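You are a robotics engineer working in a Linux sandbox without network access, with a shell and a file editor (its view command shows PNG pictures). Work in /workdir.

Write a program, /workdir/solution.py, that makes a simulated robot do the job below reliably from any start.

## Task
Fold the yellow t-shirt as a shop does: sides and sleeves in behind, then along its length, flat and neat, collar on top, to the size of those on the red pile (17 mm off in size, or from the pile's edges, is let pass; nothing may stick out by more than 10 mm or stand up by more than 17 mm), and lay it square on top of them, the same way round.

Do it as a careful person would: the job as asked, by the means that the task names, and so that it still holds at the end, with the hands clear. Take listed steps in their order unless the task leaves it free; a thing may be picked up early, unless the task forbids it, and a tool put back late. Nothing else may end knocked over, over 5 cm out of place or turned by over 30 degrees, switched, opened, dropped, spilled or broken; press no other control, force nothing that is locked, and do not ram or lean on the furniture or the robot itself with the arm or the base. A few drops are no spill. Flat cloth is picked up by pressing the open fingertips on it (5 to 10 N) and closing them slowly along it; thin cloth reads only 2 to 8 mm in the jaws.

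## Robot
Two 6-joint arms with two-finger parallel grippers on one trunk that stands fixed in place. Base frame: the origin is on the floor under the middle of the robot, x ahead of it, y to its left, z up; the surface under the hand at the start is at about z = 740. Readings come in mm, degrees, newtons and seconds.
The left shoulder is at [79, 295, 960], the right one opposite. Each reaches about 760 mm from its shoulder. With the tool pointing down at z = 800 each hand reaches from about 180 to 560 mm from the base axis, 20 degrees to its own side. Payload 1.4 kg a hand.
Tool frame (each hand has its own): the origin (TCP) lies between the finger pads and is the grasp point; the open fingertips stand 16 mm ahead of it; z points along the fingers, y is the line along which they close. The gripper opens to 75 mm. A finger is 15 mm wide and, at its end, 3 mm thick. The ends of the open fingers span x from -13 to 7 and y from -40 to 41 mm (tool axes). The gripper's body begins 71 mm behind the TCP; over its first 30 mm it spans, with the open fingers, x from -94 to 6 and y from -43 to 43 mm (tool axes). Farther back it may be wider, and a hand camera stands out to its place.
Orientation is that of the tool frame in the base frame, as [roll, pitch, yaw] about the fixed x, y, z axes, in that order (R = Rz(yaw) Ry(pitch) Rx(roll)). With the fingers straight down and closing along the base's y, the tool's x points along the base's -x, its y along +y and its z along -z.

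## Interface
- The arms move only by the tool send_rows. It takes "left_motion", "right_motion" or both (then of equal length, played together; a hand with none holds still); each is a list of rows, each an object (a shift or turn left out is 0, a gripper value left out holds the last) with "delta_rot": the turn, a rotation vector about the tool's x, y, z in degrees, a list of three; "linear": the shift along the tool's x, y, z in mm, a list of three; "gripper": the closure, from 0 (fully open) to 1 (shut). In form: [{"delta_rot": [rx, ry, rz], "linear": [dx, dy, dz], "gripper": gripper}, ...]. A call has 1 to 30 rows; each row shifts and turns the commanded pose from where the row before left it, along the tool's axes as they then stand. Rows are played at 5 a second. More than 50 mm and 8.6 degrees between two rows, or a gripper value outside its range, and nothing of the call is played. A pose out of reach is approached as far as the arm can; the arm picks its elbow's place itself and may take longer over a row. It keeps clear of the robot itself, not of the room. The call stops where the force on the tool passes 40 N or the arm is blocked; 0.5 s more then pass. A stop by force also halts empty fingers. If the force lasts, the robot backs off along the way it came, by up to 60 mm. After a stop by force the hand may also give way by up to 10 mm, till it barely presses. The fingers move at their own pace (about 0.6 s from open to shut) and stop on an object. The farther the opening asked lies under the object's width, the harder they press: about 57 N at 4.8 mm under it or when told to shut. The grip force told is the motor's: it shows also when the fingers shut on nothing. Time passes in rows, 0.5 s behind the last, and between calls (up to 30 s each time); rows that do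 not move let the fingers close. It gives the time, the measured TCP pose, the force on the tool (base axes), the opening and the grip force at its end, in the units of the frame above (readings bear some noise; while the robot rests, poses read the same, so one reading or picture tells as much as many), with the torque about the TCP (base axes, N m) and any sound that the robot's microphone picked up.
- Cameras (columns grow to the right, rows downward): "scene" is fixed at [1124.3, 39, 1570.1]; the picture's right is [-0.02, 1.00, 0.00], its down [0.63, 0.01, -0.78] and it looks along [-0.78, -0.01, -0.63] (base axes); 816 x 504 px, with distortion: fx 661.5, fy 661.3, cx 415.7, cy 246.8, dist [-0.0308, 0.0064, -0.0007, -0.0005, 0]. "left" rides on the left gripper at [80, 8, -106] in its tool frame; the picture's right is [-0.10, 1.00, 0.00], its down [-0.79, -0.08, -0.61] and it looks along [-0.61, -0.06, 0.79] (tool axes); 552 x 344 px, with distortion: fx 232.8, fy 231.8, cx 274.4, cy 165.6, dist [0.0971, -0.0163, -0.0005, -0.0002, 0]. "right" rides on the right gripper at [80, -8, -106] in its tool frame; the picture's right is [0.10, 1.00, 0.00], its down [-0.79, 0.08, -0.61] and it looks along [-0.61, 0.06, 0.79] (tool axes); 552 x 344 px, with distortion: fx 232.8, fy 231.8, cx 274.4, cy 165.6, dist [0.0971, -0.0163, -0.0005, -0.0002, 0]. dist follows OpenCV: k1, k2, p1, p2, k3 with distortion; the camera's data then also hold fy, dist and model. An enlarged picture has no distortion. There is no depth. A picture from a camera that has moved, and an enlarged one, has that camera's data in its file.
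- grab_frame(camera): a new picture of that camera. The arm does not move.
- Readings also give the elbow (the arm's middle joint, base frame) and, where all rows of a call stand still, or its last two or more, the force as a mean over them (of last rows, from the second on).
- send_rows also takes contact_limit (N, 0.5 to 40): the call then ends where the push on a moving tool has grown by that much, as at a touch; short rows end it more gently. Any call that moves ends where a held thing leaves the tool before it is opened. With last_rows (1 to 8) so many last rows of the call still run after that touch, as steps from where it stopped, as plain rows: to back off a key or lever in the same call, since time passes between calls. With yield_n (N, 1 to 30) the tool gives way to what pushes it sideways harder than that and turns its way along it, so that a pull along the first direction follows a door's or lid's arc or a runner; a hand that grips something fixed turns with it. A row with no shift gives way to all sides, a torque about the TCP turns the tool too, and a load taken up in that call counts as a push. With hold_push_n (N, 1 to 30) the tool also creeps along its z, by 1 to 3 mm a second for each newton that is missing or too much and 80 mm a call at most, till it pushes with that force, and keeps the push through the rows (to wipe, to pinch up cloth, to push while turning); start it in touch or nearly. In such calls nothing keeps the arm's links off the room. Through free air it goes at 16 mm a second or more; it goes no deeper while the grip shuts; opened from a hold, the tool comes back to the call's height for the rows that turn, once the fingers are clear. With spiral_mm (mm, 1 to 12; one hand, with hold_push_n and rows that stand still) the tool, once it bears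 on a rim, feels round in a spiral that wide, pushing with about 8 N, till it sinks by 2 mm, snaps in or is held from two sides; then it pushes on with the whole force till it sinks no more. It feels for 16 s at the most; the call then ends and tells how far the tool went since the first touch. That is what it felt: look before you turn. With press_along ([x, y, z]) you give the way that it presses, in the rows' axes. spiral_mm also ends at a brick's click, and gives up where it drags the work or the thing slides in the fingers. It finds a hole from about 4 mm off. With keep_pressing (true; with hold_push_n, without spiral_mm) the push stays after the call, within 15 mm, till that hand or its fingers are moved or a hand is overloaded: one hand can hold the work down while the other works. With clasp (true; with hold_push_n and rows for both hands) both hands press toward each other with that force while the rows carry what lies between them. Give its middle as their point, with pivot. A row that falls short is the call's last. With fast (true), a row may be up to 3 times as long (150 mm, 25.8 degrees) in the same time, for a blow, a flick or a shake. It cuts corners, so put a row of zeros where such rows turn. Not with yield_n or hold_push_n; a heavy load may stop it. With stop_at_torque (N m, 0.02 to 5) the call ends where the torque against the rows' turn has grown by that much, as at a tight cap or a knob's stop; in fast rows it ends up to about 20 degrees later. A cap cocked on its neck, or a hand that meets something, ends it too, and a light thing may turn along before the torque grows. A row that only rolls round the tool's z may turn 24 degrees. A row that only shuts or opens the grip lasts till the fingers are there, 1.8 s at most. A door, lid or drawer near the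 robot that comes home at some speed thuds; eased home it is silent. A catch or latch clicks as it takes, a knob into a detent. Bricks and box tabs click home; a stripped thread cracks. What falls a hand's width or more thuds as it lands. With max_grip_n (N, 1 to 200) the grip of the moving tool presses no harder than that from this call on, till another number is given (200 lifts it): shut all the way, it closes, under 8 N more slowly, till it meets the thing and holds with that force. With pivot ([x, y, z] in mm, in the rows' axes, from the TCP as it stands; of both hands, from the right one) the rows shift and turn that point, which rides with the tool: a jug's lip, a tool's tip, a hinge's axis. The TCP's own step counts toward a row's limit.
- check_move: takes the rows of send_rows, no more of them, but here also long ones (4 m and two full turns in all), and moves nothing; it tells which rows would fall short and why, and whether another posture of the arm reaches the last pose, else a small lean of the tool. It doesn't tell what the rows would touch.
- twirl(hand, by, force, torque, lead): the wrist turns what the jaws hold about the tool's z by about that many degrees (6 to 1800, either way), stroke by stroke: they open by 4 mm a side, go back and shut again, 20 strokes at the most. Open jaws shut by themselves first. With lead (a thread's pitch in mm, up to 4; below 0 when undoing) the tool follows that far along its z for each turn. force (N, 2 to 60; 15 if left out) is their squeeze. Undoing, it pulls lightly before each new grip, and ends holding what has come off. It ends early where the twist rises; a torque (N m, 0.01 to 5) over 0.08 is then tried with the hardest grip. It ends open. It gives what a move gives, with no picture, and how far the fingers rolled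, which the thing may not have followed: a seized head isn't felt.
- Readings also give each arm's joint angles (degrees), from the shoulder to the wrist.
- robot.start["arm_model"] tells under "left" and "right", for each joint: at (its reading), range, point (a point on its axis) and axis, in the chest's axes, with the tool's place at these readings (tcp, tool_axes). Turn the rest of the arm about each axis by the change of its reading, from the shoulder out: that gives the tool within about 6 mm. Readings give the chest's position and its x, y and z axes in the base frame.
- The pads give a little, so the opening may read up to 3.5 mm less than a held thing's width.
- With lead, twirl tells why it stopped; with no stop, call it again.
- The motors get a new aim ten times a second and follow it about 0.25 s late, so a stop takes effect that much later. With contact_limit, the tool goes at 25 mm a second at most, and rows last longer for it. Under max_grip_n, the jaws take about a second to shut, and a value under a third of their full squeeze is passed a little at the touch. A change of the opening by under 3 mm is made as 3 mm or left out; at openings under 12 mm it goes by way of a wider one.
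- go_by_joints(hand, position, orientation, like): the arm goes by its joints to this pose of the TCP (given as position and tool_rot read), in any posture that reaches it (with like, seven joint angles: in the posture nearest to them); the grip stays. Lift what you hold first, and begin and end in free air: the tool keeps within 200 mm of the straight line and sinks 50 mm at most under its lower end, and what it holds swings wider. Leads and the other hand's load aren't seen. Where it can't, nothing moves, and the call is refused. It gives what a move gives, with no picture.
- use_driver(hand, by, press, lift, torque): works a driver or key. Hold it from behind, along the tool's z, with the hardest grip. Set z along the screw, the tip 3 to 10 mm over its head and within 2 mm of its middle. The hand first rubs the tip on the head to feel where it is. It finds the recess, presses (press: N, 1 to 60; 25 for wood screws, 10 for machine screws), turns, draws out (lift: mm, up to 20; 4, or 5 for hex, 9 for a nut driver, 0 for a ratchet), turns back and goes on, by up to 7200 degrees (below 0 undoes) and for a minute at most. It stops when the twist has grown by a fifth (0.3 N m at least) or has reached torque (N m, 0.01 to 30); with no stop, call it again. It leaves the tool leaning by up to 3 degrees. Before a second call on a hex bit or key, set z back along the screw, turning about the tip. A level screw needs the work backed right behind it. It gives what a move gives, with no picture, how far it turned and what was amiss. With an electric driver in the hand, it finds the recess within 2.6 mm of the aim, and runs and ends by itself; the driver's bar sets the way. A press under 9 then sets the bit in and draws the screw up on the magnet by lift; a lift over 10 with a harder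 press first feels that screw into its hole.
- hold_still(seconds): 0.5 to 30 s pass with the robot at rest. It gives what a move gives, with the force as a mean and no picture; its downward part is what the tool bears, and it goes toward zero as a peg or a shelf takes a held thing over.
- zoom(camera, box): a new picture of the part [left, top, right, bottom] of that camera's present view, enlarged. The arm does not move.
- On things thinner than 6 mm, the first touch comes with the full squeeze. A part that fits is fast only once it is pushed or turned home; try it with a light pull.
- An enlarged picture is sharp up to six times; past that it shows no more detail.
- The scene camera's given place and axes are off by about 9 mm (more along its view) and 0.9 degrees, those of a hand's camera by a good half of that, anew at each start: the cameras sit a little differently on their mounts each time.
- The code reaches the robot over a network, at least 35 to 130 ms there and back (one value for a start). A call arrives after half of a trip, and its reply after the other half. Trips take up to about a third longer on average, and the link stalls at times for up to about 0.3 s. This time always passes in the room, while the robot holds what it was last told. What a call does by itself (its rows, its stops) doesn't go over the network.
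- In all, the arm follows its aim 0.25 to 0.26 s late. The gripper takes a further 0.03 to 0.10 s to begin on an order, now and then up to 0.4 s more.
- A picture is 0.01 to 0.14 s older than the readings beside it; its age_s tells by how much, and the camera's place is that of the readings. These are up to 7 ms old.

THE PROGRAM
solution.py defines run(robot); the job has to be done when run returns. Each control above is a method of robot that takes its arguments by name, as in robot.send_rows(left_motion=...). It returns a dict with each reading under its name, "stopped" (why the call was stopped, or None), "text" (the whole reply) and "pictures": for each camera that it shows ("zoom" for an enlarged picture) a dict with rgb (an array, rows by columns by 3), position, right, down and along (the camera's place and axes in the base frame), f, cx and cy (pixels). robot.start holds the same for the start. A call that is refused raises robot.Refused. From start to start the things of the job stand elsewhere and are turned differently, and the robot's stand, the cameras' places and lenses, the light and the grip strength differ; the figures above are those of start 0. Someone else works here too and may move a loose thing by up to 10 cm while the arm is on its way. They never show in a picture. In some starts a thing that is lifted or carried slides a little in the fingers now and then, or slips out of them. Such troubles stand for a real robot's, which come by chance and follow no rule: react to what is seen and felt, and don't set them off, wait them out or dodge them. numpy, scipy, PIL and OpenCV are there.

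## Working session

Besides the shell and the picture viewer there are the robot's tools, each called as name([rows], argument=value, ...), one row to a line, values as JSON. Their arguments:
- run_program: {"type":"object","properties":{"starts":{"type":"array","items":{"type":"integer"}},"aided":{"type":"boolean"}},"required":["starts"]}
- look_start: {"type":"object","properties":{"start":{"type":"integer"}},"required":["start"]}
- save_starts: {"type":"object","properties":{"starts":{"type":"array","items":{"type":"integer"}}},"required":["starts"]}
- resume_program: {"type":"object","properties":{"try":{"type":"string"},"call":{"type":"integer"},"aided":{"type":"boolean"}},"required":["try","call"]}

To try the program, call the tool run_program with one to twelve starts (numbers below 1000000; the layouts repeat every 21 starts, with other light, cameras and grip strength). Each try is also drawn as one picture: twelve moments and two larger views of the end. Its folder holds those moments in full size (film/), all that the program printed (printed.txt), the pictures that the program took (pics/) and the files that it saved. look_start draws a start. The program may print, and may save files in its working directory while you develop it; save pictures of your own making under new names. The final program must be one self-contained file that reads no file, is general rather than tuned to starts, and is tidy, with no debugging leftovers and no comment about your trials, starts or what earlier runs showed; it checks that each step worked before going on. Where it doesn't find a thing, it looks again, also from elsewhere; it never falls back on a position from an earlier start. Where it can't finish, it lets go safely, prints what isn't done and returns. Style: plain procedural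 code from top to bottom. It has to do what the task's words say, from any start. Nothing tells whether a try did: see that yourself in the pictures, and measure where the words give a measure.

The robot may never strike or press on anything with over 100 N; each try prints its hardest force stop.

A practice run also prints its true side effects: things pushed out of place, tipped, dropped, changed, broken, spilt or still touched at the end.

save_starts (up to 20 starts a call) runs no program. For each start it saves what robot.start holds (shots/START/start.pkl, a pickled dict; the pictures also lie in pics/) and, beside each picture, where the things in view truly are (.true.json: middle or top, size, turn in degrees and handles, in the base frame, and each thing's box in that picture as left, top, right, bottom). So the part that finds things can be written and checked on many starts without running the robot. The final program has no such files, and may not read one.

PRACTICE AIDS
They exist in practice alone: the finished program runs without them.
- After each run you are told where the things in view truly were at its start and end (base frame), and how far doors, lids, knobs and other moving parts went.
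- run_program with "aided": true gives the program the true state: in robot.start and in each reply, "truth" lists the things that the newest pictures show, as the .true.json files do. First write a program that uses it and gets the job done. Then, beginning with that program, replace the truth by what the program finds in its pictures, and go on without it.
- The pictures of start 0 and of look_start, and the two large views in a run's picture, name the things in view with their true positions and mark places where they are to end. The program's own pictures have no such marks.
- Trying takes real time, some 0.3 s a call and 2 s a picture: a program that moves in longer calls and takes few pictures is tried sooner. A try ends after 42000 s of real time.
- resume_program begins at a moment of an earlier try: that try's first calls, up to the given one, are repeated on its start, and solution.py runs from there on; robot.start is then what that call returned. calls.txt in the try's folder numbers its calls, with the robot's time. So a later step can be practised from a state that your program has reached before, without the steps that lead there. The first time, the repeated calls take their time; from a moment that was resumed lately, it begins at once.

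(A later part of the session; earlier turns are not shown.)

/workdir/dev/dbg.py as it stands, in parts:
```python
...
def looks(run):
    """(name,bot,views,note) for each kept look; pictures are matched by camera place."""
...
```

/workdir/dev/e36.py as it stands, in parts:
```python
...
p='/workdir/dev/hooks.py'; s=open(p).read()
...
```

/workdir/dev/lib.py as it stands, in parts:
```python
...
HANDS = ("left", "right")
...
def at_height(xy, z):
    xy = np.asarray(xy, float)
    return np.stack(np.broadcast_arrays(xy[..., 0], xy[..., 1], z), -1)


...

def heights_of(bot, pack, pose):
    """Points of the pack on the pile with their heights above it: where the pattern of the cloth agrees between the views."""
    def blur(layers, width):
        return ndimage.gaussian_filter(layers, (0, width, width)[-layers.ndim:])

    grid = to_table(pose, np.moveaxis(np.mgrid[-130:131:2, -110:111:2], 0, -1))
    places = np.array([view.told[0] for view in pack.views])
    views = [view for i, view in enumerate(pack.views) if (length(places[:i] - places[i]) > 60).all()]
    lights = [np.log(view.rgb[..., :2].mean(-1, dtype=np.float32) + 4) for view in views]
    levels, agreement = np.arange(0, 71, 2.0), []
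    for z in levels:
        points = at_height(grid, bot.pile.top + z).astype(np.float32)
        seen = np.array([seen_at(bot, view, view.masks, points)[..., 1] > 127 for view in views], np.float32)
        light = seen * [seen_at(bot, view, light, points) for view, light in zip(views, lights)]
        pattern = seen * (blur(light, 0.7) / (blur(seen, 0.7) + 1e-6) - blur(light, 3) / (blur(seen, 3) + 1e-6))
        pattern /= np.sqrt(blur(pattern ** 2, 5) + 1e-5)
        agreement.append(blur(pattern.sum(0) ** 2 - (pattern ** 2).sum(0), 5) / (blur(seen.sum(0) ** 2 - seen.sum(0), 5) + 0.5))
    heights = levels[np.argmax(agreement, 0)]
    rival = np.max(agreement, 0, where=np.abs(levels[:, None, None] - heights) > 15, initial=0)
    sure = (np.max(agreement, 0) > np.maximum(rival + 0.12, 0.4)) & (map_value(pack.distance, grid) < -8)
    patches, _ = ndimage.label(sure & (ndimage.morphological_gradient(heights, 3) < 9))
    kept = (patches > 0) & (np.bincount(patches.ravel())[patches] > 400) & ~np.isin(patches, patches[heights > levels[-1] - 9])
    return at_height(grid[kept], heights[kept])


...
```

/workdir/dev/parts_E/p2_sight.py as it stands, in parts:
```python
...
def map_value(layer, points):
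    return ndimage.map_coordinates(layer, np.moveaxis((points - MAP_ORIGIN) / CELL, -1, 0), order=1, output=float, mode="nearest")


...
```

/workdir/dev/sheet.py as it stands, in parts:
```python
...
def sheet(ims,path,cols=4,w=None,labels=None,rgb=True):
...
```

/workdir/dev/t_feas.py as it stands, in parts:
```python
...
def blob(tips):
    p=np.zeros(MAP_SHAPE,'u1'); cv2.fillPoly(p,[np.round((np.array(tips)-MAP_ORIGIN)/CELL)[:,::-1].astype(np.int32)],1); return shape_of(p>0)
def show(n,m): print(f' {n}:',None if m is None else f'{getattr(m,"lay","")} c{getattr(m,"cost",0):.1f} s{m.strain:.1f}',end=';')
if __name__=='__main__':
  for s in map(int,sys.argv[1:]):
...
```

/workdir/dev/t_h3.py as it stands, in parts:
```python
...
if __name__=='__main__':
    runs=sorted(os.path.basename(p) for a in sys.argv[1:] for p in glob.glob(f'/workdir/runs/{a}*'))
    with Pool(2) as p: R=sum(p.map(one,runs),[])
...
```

View /workdir/view/a.png

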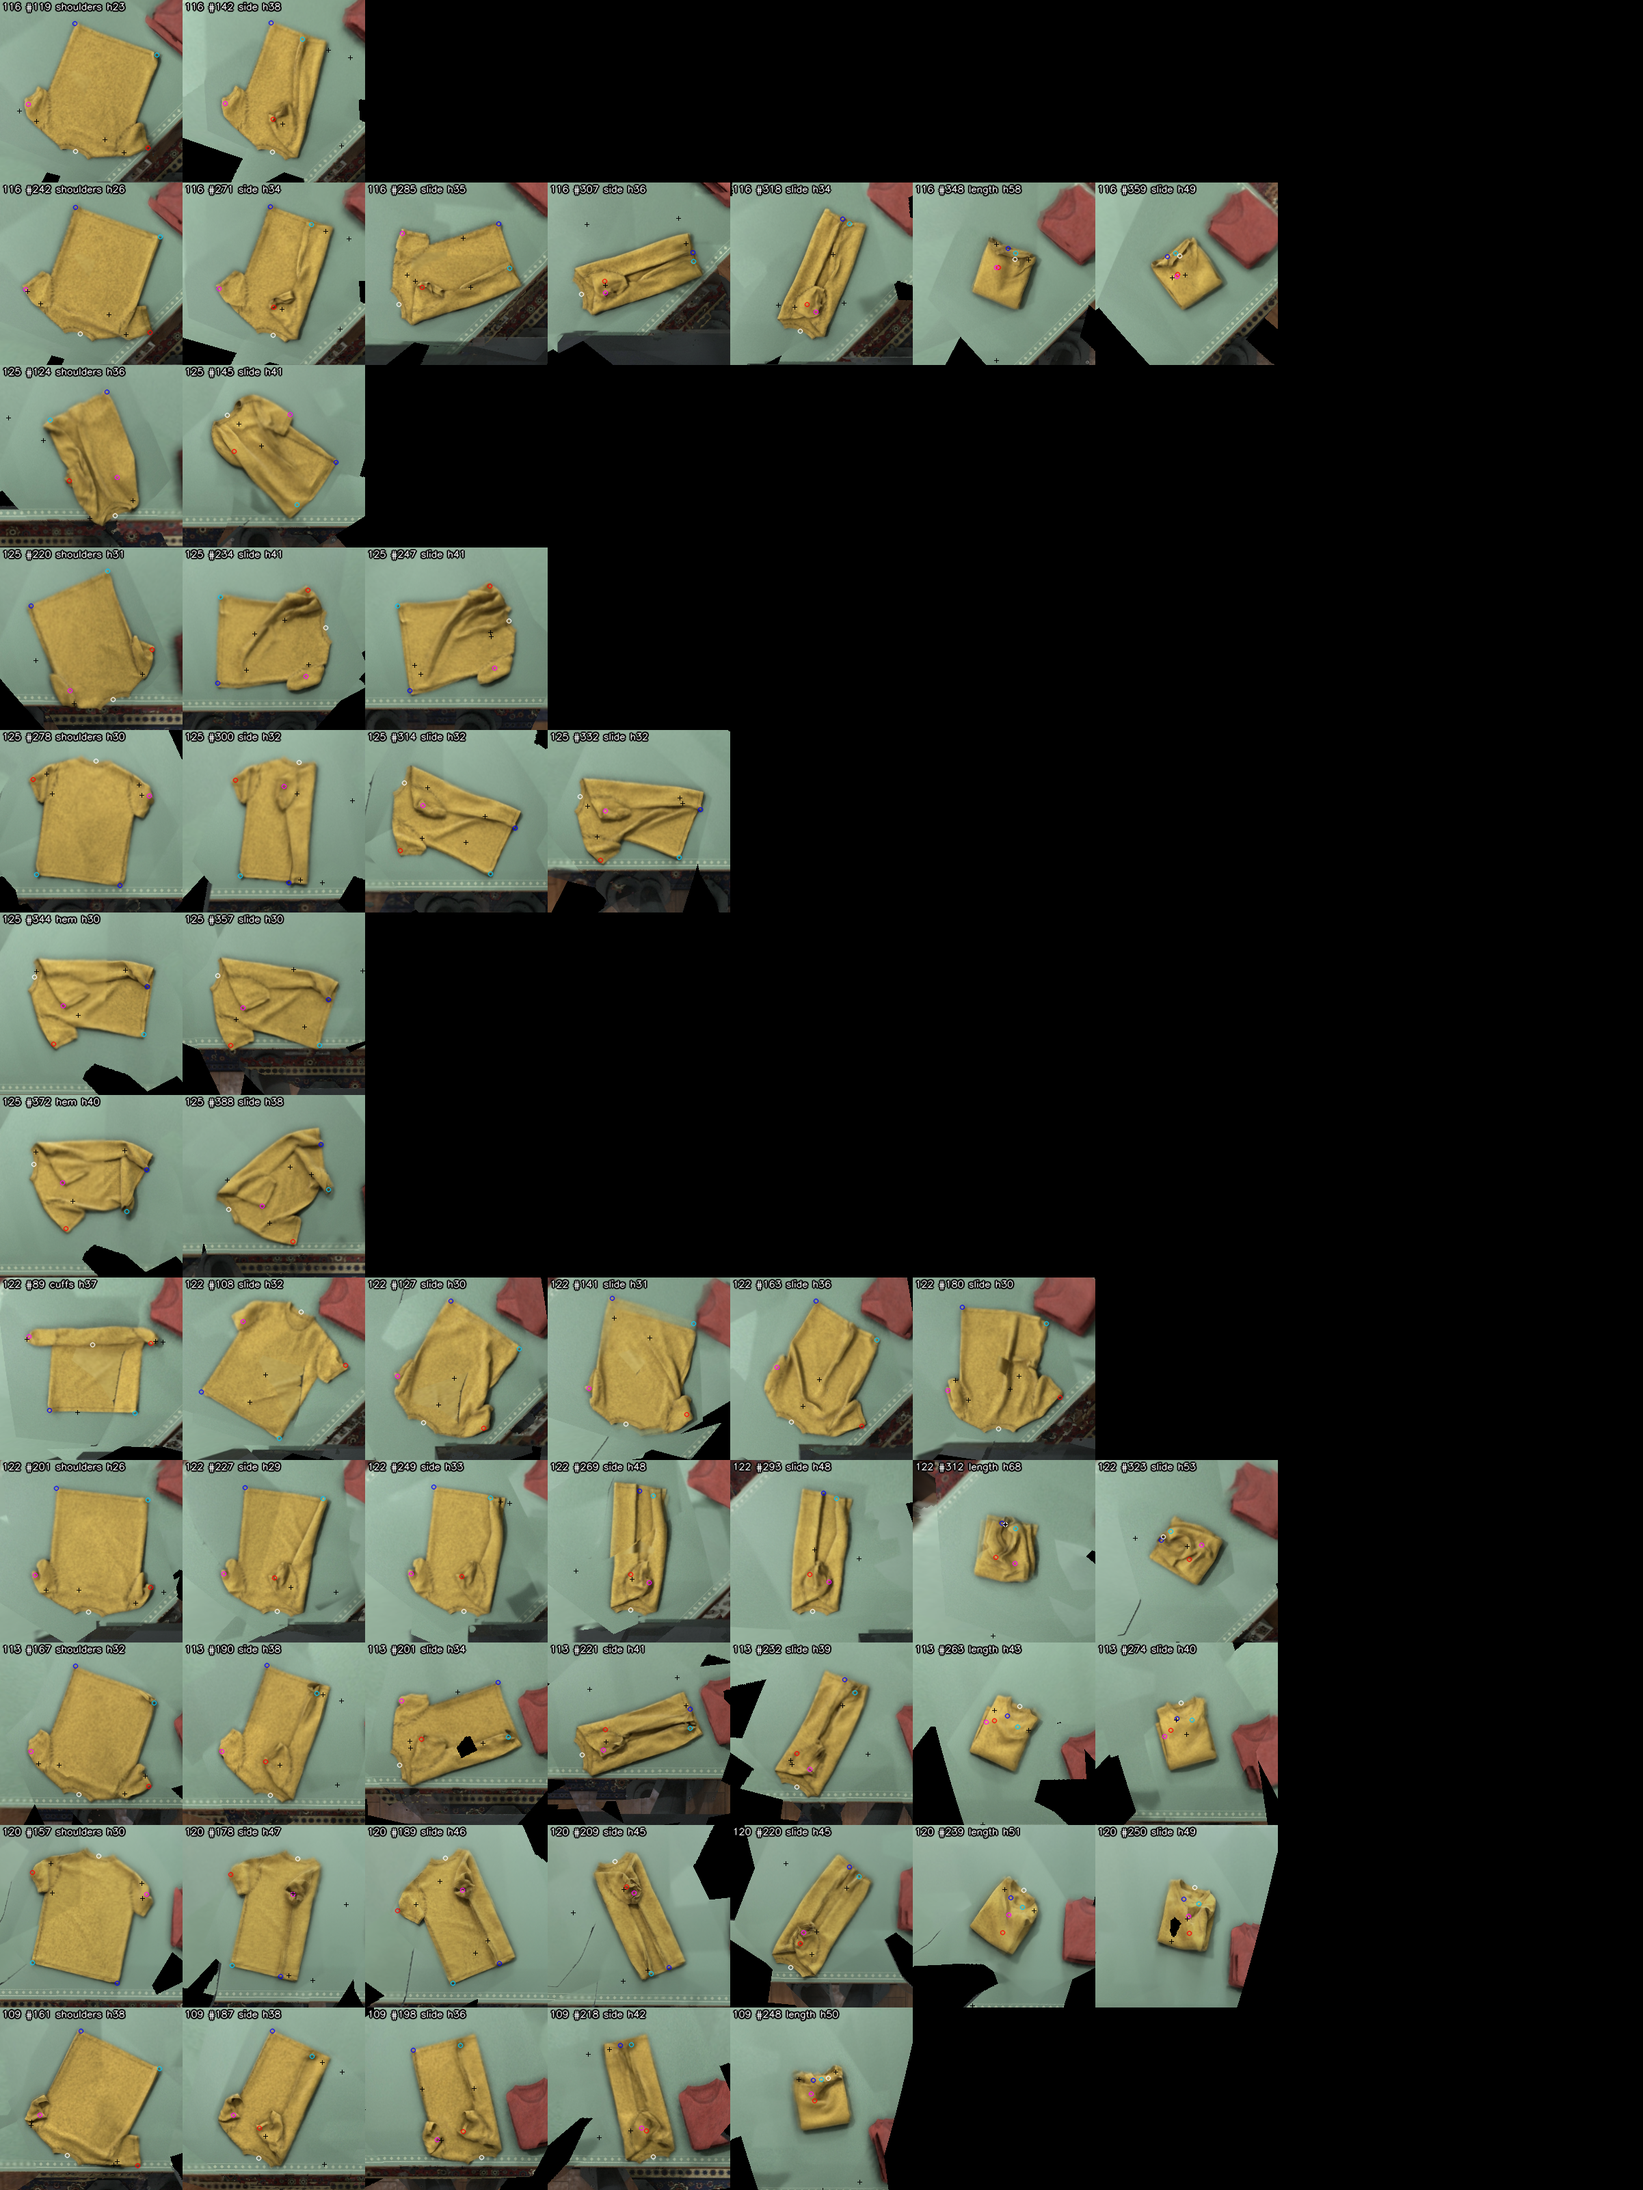

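```bash
cd /workdir/dev; cat > trims.py <<'E'
import re,glob,sys,numpy as np
num=lambda s:[float(x) for x in re.findall(r'-?\d+\.?\d*',s)]
rows=[]
for f in sorted(sum((glob.glob(f'/workdir/runs/{a}_*/printed.txt') for a in sys.argv[1:]),[])):
    T=[l for l in open(f).read().split('\n') if not l.startswith('  #')]
    for i,l in enumerate(T):
        if not l.startswith('MOVE side') or l.count('->')!=2: continue
        blk=[]
        for m in T[i+1:]:
            if m.startswith('MOVE'): break
            blk.append(m)
        P={h:(np.array(num(a)),np.array(num(b))) for h,a,b in re.findall(r'(left|right) \[([^\]]*)\]->\[([^\]]*)\]',l)}
        hs=sorted(P,key=lambda h:np.linalg.norm(P[h][1]-P[h][0])); way=sum(P[h][1]-P[h][0] for h in P)[:2]; way/=np.linalg.norm(way)
        b=[(num(m.split('opposite')[0]),num(m.split('opposite')[1])) for m in blk if m.startswith('   beyond')]
        tr=[m for m in blk if m.startswith('   trimmed')]; af=[m for m in blk if m.startswith('   after release')]
        if not(b and tr and af and num(af[0])): continue
        t={h:np.array(num(a))[:2]@way for h,a in re.findall(r"'(left|right)': array\(\[([^\]]*)\]",tr[0])}
        pts=[m for m in blk if 'edge pts' in m][0].split(None,4)[-1]
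        a=num(af[0]); tt=[t[hs[0]],t[hs[1]]]
        rows.append([*b[0][0],*tt,*a,len(b[0][1])>0])
        print(f.split('/')[3][:3],f.split('start')[1].split('/')[0].rjust(3),'2nd' if b[0][1] else '1st','first %4.0f %4.0f'%tuple(b[0][0]),'opp %3.0f'%(np.mean(b[0][1]) if b[0][1] else 0),'| trim %4.0f %4.0f'%tuple(tt),'| after %4.0f %4.0f'%tuple(a),'| untrimmed %4.0f %4.0f'%(a[0]+tt[0]/2,a[1]+tt[1]/2),'|',pts[:75])
R=np.array(rows); np.save('/tmp/trims.npy',R)
U=R[:,4:6]+R[:,2:4]/2
for n,X in(('first',R[:,:2]),('after',R[:,4:6]),('untrimmed',U),('first-untr',R[:,:2]-U)): print(n,X.mean(0).round(1),X.std(0).round(1),'mad',(1.48*np.median(np.abs(X-np.median(X,0)),0)).round(1))
E
python3 trims.py 030 031 032 033
```

```text
030  23 1st first    8   20 opp   0 | trim    3   37 | after    1   -2 | untrimmed    2   17 | -380:10(8) -220:12(2) -140:16(10) -60:19(6)
030  23 2nd first   26   19 opp  -3 | trim   67   47 | after    0   -3 | untrimmed   34   21 | -380:27(5) -220:24(2) -140:21(10) -60:20(7)
030  24 1st first   19   17 opp   0 | trim   36   35 | after    5    2 | untrimmed   23   19 | -380:19(10) -140:16(7) -60:19(6)
030  24 2nd first   12   10 opp  -1 | trim   31   23 | after    3   -0 | untrimmed   19   11 | -380:11(9) -300:13(7) -220:11(10) -140:10(10)
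030  25 1st first    2   37 opp   0 | trim    4   68 | after    5   -2 | untrimmed    7   32 | -380:6(9) -140:30(10) -60:29(7)
030  25 1st first   26   -0 opp   0 | trim   60   12 | after    4   -2 | untrimmed   33    4 | -380:24(10) -300:24(2) -220:6(2) -140:4(10) -60:7(7)
030  25 2nd first   20   22 opp  -2 | trim   37   31 | after    4    2 | untrimmed   22   18 | -380:20(7) -140:20(9) -60:23(7)
030  25 1st first   27    6 opp   0 | trim   47   22 | after    5    1 | untrimmed   29   12 | -380:27(3) -140:12(10) -60:11(8)
030  25 2nd first   30    6 opp  -2 | trim   85   31 | after   -7   -8 | untrimmed   36    7 | -380:29(6) -140:12(8) -60:11(7)
030  27 1st first   -6   19 opp   0 | trim   -3   33 | after   -8    1 | untrimmed  -10   17 | -380:-5(10) -300:4(2) -220:10(4) -140:12(10) -60:11(5)
030  27 2nd first   24    7 opp  -3 | trim   54   18 | after    6   -2 | untrimmed   33    7 | -380:23(6) -140:11(6) -60:11(7)
030  28 1st first   -2   13 opp   0 | trim  -11   18 | after    5    7 | untrimmed   -0   16 | -220:7(3) -140:8(10) -60:11(6)
030  28 2nd first   19   16 opp   3 | trim   57   51 | after   -4   -8 | untrimmed   25   17 | -380:17(5) -220:21(1) -140:18(10) -60:14(7)
030  28 1st first   14   14 opp   0 | trim   28   28 | after    5    2 | untrimmed   19   16 | -380:14(1) -140:14(9) -60:14(6)
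030  28 2nd first   10   12 opp   3 | trim   28   25 | after    1   -2 | untrimmed   15   11 | -380:10(6) -220:12(1) -140:11(10) -60:12(6)
030  31 1st first    3   38 opp   0 | trim   -0   65 | after    1  -10 | untrimmed    1   22 | -380:4(10) -300:17(1) -140:30(10) -60:25(7)
030  31 2nd first    9   25 opp   0 | trim   22   39 | after    8   -5 | untrimmed   19   15 | -380:10(3) -140:19(9) -60:26(3)
030  31 1st first   28    7 opp   0 | trim   56   27 | after    1    6 | untrimmed   29   20 | -380:26(8) -140:11(10) -60:14(5)
030  31 1st first   12   21 opp   0 | trim   11   42 | after    1    5 | untrimmed    7   26 | -380:13(9) -300:18(1) -220:18(1) -140:17(10) -60:20(7)
030  31 2nd first   13   19 opp  -4 | trim   32   37 | after    9    0 | untrimmed   25   19 | -380:14(4) -220:16(5) -140:16(10) -60:19(5)
030  42 1st first    0   14 opp   0 | trim    0   19 | after   10    4 | untrimmed   10   14 | -380:7(1) -220:7(4) -140:8(10) -60:14(7)
030  42 2nd first   13   23 opp   1 | trim   42   38 | after   -1  -10 | untrimmed   20   10 | -380:14(10) -300:15(1) -220:20(4) -140:20(10) -60:19(7)
030  42 1st first    3   10 opp   0 | trim    7   29 | after    2   11 | untrimmed    6   25 | -380:4(10) -140:8(5) -60:10(7)
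030  42 2nd first   17   21 opp   6 | trim   35   44 | after   -2   -5 | untrimmed   15   17 | -380:18(10) -140:16(7) -60:26(4)
030  43 1st first   22    1 opp   0 | trim   49   16 | after    6    2 | untrimmed   30   10 | -380:20(8) -220:9(3) -140:7(10) -60:6(5)
030  43 2nd first    9   11 opp  -4 | trim   13   20 | after   13    1 | untrimmed   20   11 | -380:6(2) -220:13(1) -140:12(10) -60:9(7)
030  47 1st first   31   23 opp   0 | trim   40   39 | after    4   -4 | untrimmed   24   16 | -380:30(10) -300:30(1) -140:30(7) -60:23(7)
030  47 2nd first   15   19 opp  -5 | trim   22   34 | after    4    7 | untrimmed   16   24 | -380:5(1) -220:18(5) -140:17(10) -60:18(3)
030  54 1st first   10   15 opp   0 | trim   15   24 | after    5    7 | untrimmed   12   19 | -380:11(3) -220:8(2) -140:14(11) -60:14(7)
030  54 2nd first    9   28 opp   4 | trim   28   45 | after   -0    2 | untrimmed   14   25 | -380:9(4) -140:25(10) -60:21(5)
030  54 1st first   24   36 opp   0 | trim   63   59 | after    6    3 | untrimmed   38   33 | -220:34(5) -140:30(19) -60:42(5)
030  54 2nd first    9    7 opp  -6 | trim   -0   -6 | after   11    0 | untrimmed   11   -3 | -380:8(6) -140:9(10) -60:6(7)
030  55 1st first    8    9 opp   0 | trim   20   23 | after    3    1 | untrimmed   13   13 | -380:8(5) -220:9(5) -140:8(7)
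030  55 2nd first   24   10 opp   6 | trim   39   48 | after  -11   -3 | untrimmed    8   21 | -380:28(13) -300:20(12) -220:16(10) -140:15(10) -60:14(5)
030  55 1st first    2   28 opp   0 | trim   -2   43 | after   -3    4 | untrimmed   -4   26 | -380:6(9) -220:16(6) -140:20(10) -60:24(2)
030  55 1st first   16    5 opp   0 | trim   28   15 | after    8   -5 | untrimmed   22    2 | -380:15(8) -220:10(2) -140:8(10) -60:7(3)
030  55 2nd first   17   23 opp   0 | trim   33   36 | after    3    1 | untrimmed   19   19 | -380:18(8) -140:21(10) -60:22(7)
031  53 1st first   18    4 opp   0 | trim   17   18 | after   -6    7 | untrimmed    3   16 | -220:12(1) -140:9(10) -60:6(2)
031  59 1st first    8   25 opp   0 | trim   18   46 | after    8   -0 | untrimmed   17   23 | -380:8(5) -220:22(2) -140:22(10) -60:20(7)
031  59 2nd first   10    9 opp  -3 | trim   16   24 | after    8    4 | untrimmed   16   16 | -380:10(10) -300:10(1) -220:12(3) -140:8(9)
031  61 1st first   34    3 opp   0 | trim   23   33 | after  -22   17 | untrimmed  -10   34 | -380:26(7) -300:28(8) -220:14(1) -140:12(7)
031  61 1st first   -2    9 opp   0 | trim    9   23 | after   15   -1 | untrimmed   19   10 | -220:6(1) -140:11(1)
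031  76 1st first   16    3 opp   0 | trim   41   10 | after    1   11 | untrimmed   22   16 | -380:16(6) -220:8(5) -140:8(7)
032  45 1st first   18   37 opp   0 | trim   42   47 | after    4   -0 | untrimmed   24   23 | -380:20(10) -140:28(10) -60:35(5)
032  45 2nd first   26   -2 opp  -2 | trim   56   18 | after    2   -1 | untrimmed   29    8 | -380:24(5) -220:10(5) -140:7(10) -60:4(2)
032  63 1st first   22    5 opp   0 | trim   78   20 | after  -24   18 | untrimmed   15   27 | -380:59(1) -140:10(9) -60:7(5)
032  63 2nd first   24   28 opp   3 | trim   43   63 | after  -19    1 | untrimmed    2   33 | -220:26(9) -140:26(10) -60:28(4)
032  64 1st first    6   10 opp   0 | trim   18   21 | after   10   -2 | untrimmed   20    9 | -380:6(2) -140:9(10) -60:8(5)
032  64 2nd first    9   17 opp  -5 | trim   11    7 | after   12   -0 | untrimmed   18    3 | -380:10(6) -140:14(6) -60:19(7)
032  65 1st first   11   16 opp   0 | trim   14   12 | after  -12    3 | untrimmed   -5    9 | -380:11(5) -140:15(3)
032  65 1st first    8   31 opp   0 | trim   10   13 | after    5   12 | untrimmed   11   18 | -380:9(4) -140:26(5) -60:26(3)
032  65 2nd first   23   14 opp   0 | trim   60   35 | after    2    1 | untrimmed   32   19 | -380:22(9) -140:17(9) -60:14(7)
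032  68 1st first    6   19 opp   0 | trim    5   36 | after   -2    1 | untrimmed    0   19 | -380:8(10) -300:9(1) -140:15(7) -60:17(7)
032  68 2nd first   15   17 opp   8 | trim   43   47 | after   -1    2 | untrimmed   20   26 | -300:15(6) -220:17(10) -140:16(10) -60:16(3)
032  68 1st first   -1   15 opp   0 | trim   -1   21 | after   -4    8 | untrimmed   -4   18 | -220:6(2) -140:11(10) -60:12(2)
032  68 2nd first   20   37 opp   7 | trim   25   75 | after  -23  -14 | untrimmed  -10   24 | -380:21(20) -300:24(11) -220:30(10) -140:31(10)
032  74 1st first    9    9 opp   0 | trim   26   18 | after    3   -1 | untrimmed   16    8 | -380:8(2) -140:9(4) -60:9(7)
032  74 1st first   20   12 opp   0 | trim   49   23 | after   10    5 | untrimmed   35   17 | -380:19(6) -220:17(3) -140:14(10) -60:14(7)
032  80 1st first   38   27 opp   0 | trim   25   65 | after   15   -3 | untrimmed   28   29 | -380:16(1) -220:33(2) -140:32(10) -60:28(6)
032  82 1st first   12   11 opp   0 | trim   21   33 | after    3    2 | untrimmed   14   18 | -380:13(4) -140:9(7) -60:12(7)
032  82 2nd first   25   23 opp  -2 | trim   52   44 | after    5   -0 | untrimmed   32   21 | -380:24(6) -220:26(2) -140:24(10) -60:21(5)
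032  97 1st first    4    8 opp   0 | trim   12   21 | after    1    2 | untrimmed    7   13 | -220:6(4) -140:7(9)
033 105 1st first   34    9 opp   0 | trim   41   50 | after   -2   -6 | untrimmed   18   19 | -380:31(10) -140:16(3)
033 105 2nd first   19   12 opp  -2 | trim   43   31 | after   -6    3 | untrimmed   15   19 | -380:20(4) -220:14(4) -140:14(10) -60:14(7)
033 106 1st first   25   -2 opp   0 | trim   79    8 | after  -13    3 | untrimmed   26    7 | -140:6(10) -60:2(3)
033 106 2nd first   15   28 opp -12 | trim    9   23 | after   15   10 | untrimmed   20   21 | -380:16(4) -220:21(2) -140:22(10) -60:27(7)
033 109 1st first   -4   37 opp   0 | trim    6   40 | after   -3    4 | untrimmed   -0   24 | -380:2(9) -220:17(7) -140:22(10) -60:34(6)
033 109 2nd first   14   52 opp   3 | trim   32   79 | after    0    2 | untrimmed   16   42 | -380:18(9) -140:38(10) -60:46(5)
033 111 1st first    6   24 opp   0 | trim   16   45 | after    9   -6 | untrimmed   17   16 | -380:6(3) -140:19(10) -60:20(4)
033 111 2nd first   38    7 opp  -3 | trim   68   23 | after    8    2 | untrimmed   42   14 | -380:35(8) -140:15(8) -60:14(7)
033 113 1st first    4   24 opp   0 | trim    8   42 | after    0   -1 | untrimmed    5   21 | -380:6(10) -300:10(2) -220:14(3) -140:18(10) -60:20(5)
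033 113 2nd first   25   15 opp   0 | trim   33   33 | after    8   -2 | untrimmed   24   14 | -380:25(9) -300:28(11) -220:16(10) -140:18(10) -60:21(4)
033 115 1st first   22   10 opp   0 | trim   53   28 | after    2    1 | untrimmed   29   15 | -380:21(10) -300:21(1) -220:15(6) -140:13(10) -60:13(5)
033 115 2nd first   15   32 opp  -1 | trim   26   64 | after    8   -9 | untrimmed   21   23 | -380:16(8) -140:27(8) -60:30(6)
033 116 1st first   30    1 opp   0 | trim   81   12 | after  -35    9 | untrimmed    6   15 | -380:28(9) -140:10(7)
033 116 1st first   43    2 opp   0 | trim   66   22 | after   -4    3 | untrimmed   29   14 | -380:44(8) -140:14(7)
033 116 2nd first   25   21 opp  -1 | trim   43   37 | after    4   -1 | untrimmed   26   18 | -380:27(6) -220:20(6) -140:20(10) -60:25(6)
033 118 2nd first   28   14 opp  -5 | trim   56   47 | after   -2   -2 | untrimmed   26   21 | -380:26(10) -300:26(5) -140:18(10) -60:16(7)
033 120 1st first   10   11 opp   0 | trim   19   21 | after    6    5 | untrimmed   16   15 | -380:10(5) -220:12(2) -140:10(10) -60:12(1)
033 120 2nd first   -2   18 opp  -3 | trim  -17   19 | after    9    6 | untrimmed    0   16 | -380:-3(3) -140:14(8) -60:13(7)
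033 125 1st first   20   24 opp   0 | trim   18   63 | after    1  -22 | untrimmed   10    9 | -380:18(2) -140:24(10) -60:20(3)
first [15.6 16.5] [10.6 10.8] mad [11.  10.8]
after [1.3 0.9] [8.9 6.1] mad [5.9 4.1]
untrimmed [16.5 17.4] [11.9  7.6] mad [11.6  5.7]
first-untr [-0.9 -0.9] [10.2  8.6] mad [6.1 7.1]
```

```bash
cd /workdir/dev; cat > t_h4.py <<'E'
from dbg import *
import glob,os,lib,inspect,pickle
from multiprocessing import Pool
from t_feas import blob
def one(r):
    out=[]
    for name,bot,views,k in looks(r):
        if name!='pats': continue
        pack=blob(k['outline']); pack.views=[v for v in views if v.camera in HANDS]
        y=[t for t in k['truth'] if 'yellow' in t['name']][0]
        src=inspect.getsource(lib.heights_of).replace('return at_height(grid[kept], heights[kept])','return heights, kept, np.max(agreement,0), rival, map_value(pack.distance,grid), len(views)'); G=dict(vars(lib)); exec(src,G)
        H,kept,A,R,D,n=G['heights_of'](bot,pack,bot.pile.pose)
        out.append((r,k['n'],H,kept,A,R,D,n,y['top_z']-782))
    return out
if __name__=='__main__':
    runs=sorted(os.path.basename(p) for a in sys.argv[1:] for p in glob.glob(f'/workdir/runs/{a}*'))
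    with Pool(2) as p: R=sum(p.map(one,runs),[])
    pickle.dump(R,open('/tmp/h4.pkl','wb'))
    ims=[];lab=[]
    for r,n,H,kept,A,Rv,D,nv,t in R:
        im=cv2.applyColorMap((H*3.6).astype('u1'),cv2.COLORMAP_JET)[...,::-1]*np.where(kept,1,0.45*(A>0.3)*(D<0))[...,None]
        ims.append(cv2.resize(im[::-1,::-1].astype('u1'),None,fx=2,fy=2,interpolation=0)); lab.append(f"{r.split('start')[1]} v{nv} {np.sort(np.r_[np.zeros(20),H[kept]])[-20]:.0f}/{t:.0f}")
    sheet(ims,'/workdir/view/a.png',8,labels=lab)
E
time ./py t_h4.py 030 032 033; sed -n 1,400p parts/p2_sight.py | sed -n '/^def sight_quality/,$p'
```

```text
def sight_quality(bot, hand, postures, points):
    """How well a hand's camera sees each point from each posture: 0 for not at all, 1 for straight from above."""
    tip, tool = tip_pose(bot.arms[hand], postures)
    place = tip + tool @ bot.mounts[hand][0]
    sight = points - place[:, None]
    clear = np.pad(~ndimage.binary_dilation(gripper_mask(hand), iterations=5)[10:-10, 10:-10], 10)
    x, y = np.moveaxis(np.clip(pixels_of(bot.lenses[hand], sight @ (tool @ bot.mounts[hand][1])), 0, [551, 343]).astype(int), -1, 0)
    seen = clear[y, x] & in_sight(place[:, None], points)
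    return seen * (0.3 + 0.7 * (sight[..., 2] / length(sight)) ** 2)


def look_at(bot, points, views, hands=HANDS):
    """New views of places on the table, from the postures that add most to the given views.

    Gives none where these already show the places about as well as they can be seen.
    """
    points = at_height(points[np.linspace(0, len(points) - 1, 120).astype(int)], bot.table_z)
    quality = {hand: sight_quality(bot, hand, bot.lookouts[hand], points) for hand in hands}
    covered = {hand: np.zeros(len(points)) for hand in HANDS}
    for view in views:
        if view.camera in HANDS:
            seen = sight_quality(bot, view.camera, as_true(bot.arms[view.camera], view.q)[None], points)[0]
            covered[view.camera] = np.maximum(covered[view.camera], seen)
    best = np.max([quality[hand].max(0) for hand in hands], 0)
    if len(views) > 3 and (np.maximum(*covered.values()) < 0.78 * best).sum() < 2:
        return []
    goals = {}
    for hand in sorted(hands, key=lambda h: -quality[h].sum(1).max()):
        gain = (np.maximum(quality[hand] - np.maximum(*covered.values()), 0) ** 1.5
                + 0.1 * np.maximum(quality[hand] - covered[hand], 0) + 0.02 * quality[hand]).sum(1)
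        goals[hand] = bot.lookouts[hand][gain.argmax()]
        covered[hand] = np.maximum(covered[hand], quality[hand][gain.argmax()])
    travel(bot, goals, FULL_OPENING)
    if hands == HANDS:
        regain_aim(bot)
    new = [snap(bot, hand) for hand in hands]
    if len(bot.views) < 50 and hands == HANDS:
        bot.views += new
        calibrate(bot, (1,))
    for view in new:
        settle_view(bot, view)
    return new


def seen_at(bot, view, layer, points):
    """What a layer of a view shows at a grid of points in space; 0 outside the picture."""
    place, axes = camera_pose(bot, view)
    pixels = pixels_of(view.lens, (points - place.astype(np.float32)) @ axes.astype(np.float32))
    return cv2.remap(layer, pixels.astype(np.float32), None, cv2.INTER_LINEAR)


def colour_map(bot, views, colour, z):
    """The largest patch at height z that some view shows in a colour (1 yellow, 2 red) and none shows as bare.

    The far scene camera counts only where the hands' cameras show nothing.
    """
    points = at_height(map_points(np.moveaxis(np.indices(MAP_SHAPE), 0, -1)), z).astype(np.float32)
    near, far = np.zeros((2,) + MAP_SHAPE + (3,), bool)
    for view in views:
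        shows = seen_at(bot, view, view.masks, points) > [230, 127, 127]
        shows &= in_sight(camera_pose(bot, view)[0].astype(np.float32), points)[..., None]
        (near if view.camera in HANDS else far)[shows] = True
    shown = np.where(cv2.morphologyEx(near.any(-1).astype(np.uint8), cv2.MORPH_CLOSE, disk(12))[..., None], near, far)
    bare = shown[..., 0] | (shown[..., 2] if colour == 1 and z > bot.pile.top else False)
    patch = shown[..., colour] & ~bare & (table_room(bot, points[..., :2]) > (12 if colour == 2 else -8))
    patch = cv2.morphologyEx(patch.astype(np.uint8), cv2.MORPH_CLOSE, disk(1))
    labels, count = ndimage.label(cv2.morphologyEx(patch, cv2.MORPH_OPEN, disk(1)))
    largest = 1 + np.argmax(np.bincount(labels.ravel(), minlength=2)[1:])
    return ndimage.binary_fill_holes(labels == largest)


def outline_of(patch):
    """The rim of a patch as points 4 mm apart, counter-clockwise."""
    contour = max(cv2.findContours(patch.astype(np.uint8), cv2.RETR_EXTERNAL, cv2.CHAIN_APPROX_NONE)[0], key=len)
    ring = map_points(ndimage.gaussian_filter1d(contour[:, 0, ::-1].astype(float), 1.3, axis=0, mode="wrap"))
    along = np.r_[0, np.cumsum(length(np.diff(ring, axis=0)))]
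    return np.stack([np.interp(np.arange(0, along[-1], 4.0), along, x) for x in ring.T], 1)


def shape_of(patch):
    """A patch with its outline, its cells and a map of the distance from it (below 0 inside)."""
    inside, outside = (cv2.distanceTransform(x.astype(np.uint8), cv2.DIST_L2, 5) for x in (patch, ~patch))
    return SimpleNamespace(patch=patch, outline=outline_of(patch), points=map_points(np.argwhere(patch)),
                           distance=CELL * np.where(patch, 0.5 - inside, outside - 0.5))


def find_patch(bot, colour, z, near, name):
    """Look for a coloured thing round the points `near`, or all over the table; look again till it is seen whole."""
    everywhere = np.mgrid[100:800:35, -750:750:35].reshape(2, -1).T.astype(float)
    everywhere = everywhere[table_room(bot, everywhere) > 0]
    views, shape = [], None
    for _ in range(6):
        new = look_at(bot, everywhere if near is None else near, views)
        if not new:
            break
        views += new if views else [snap(bot, "scene")] + new
        patch = colour_map(bot, views, colour, z)
        shape = shape_of(patch) if patch.sum() * CELL ** 2 > 8000 else None
        near = None if shape is None else map_points(np.argwhere(np.abs(shape.distance - 10) < 15))
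    if shape is None:
        raise GiveUp(f"the {name} was not found")
    shape.views = views
    return shape
real	0m28.082s
user	0m47.217s
sys	0m4.673s
```

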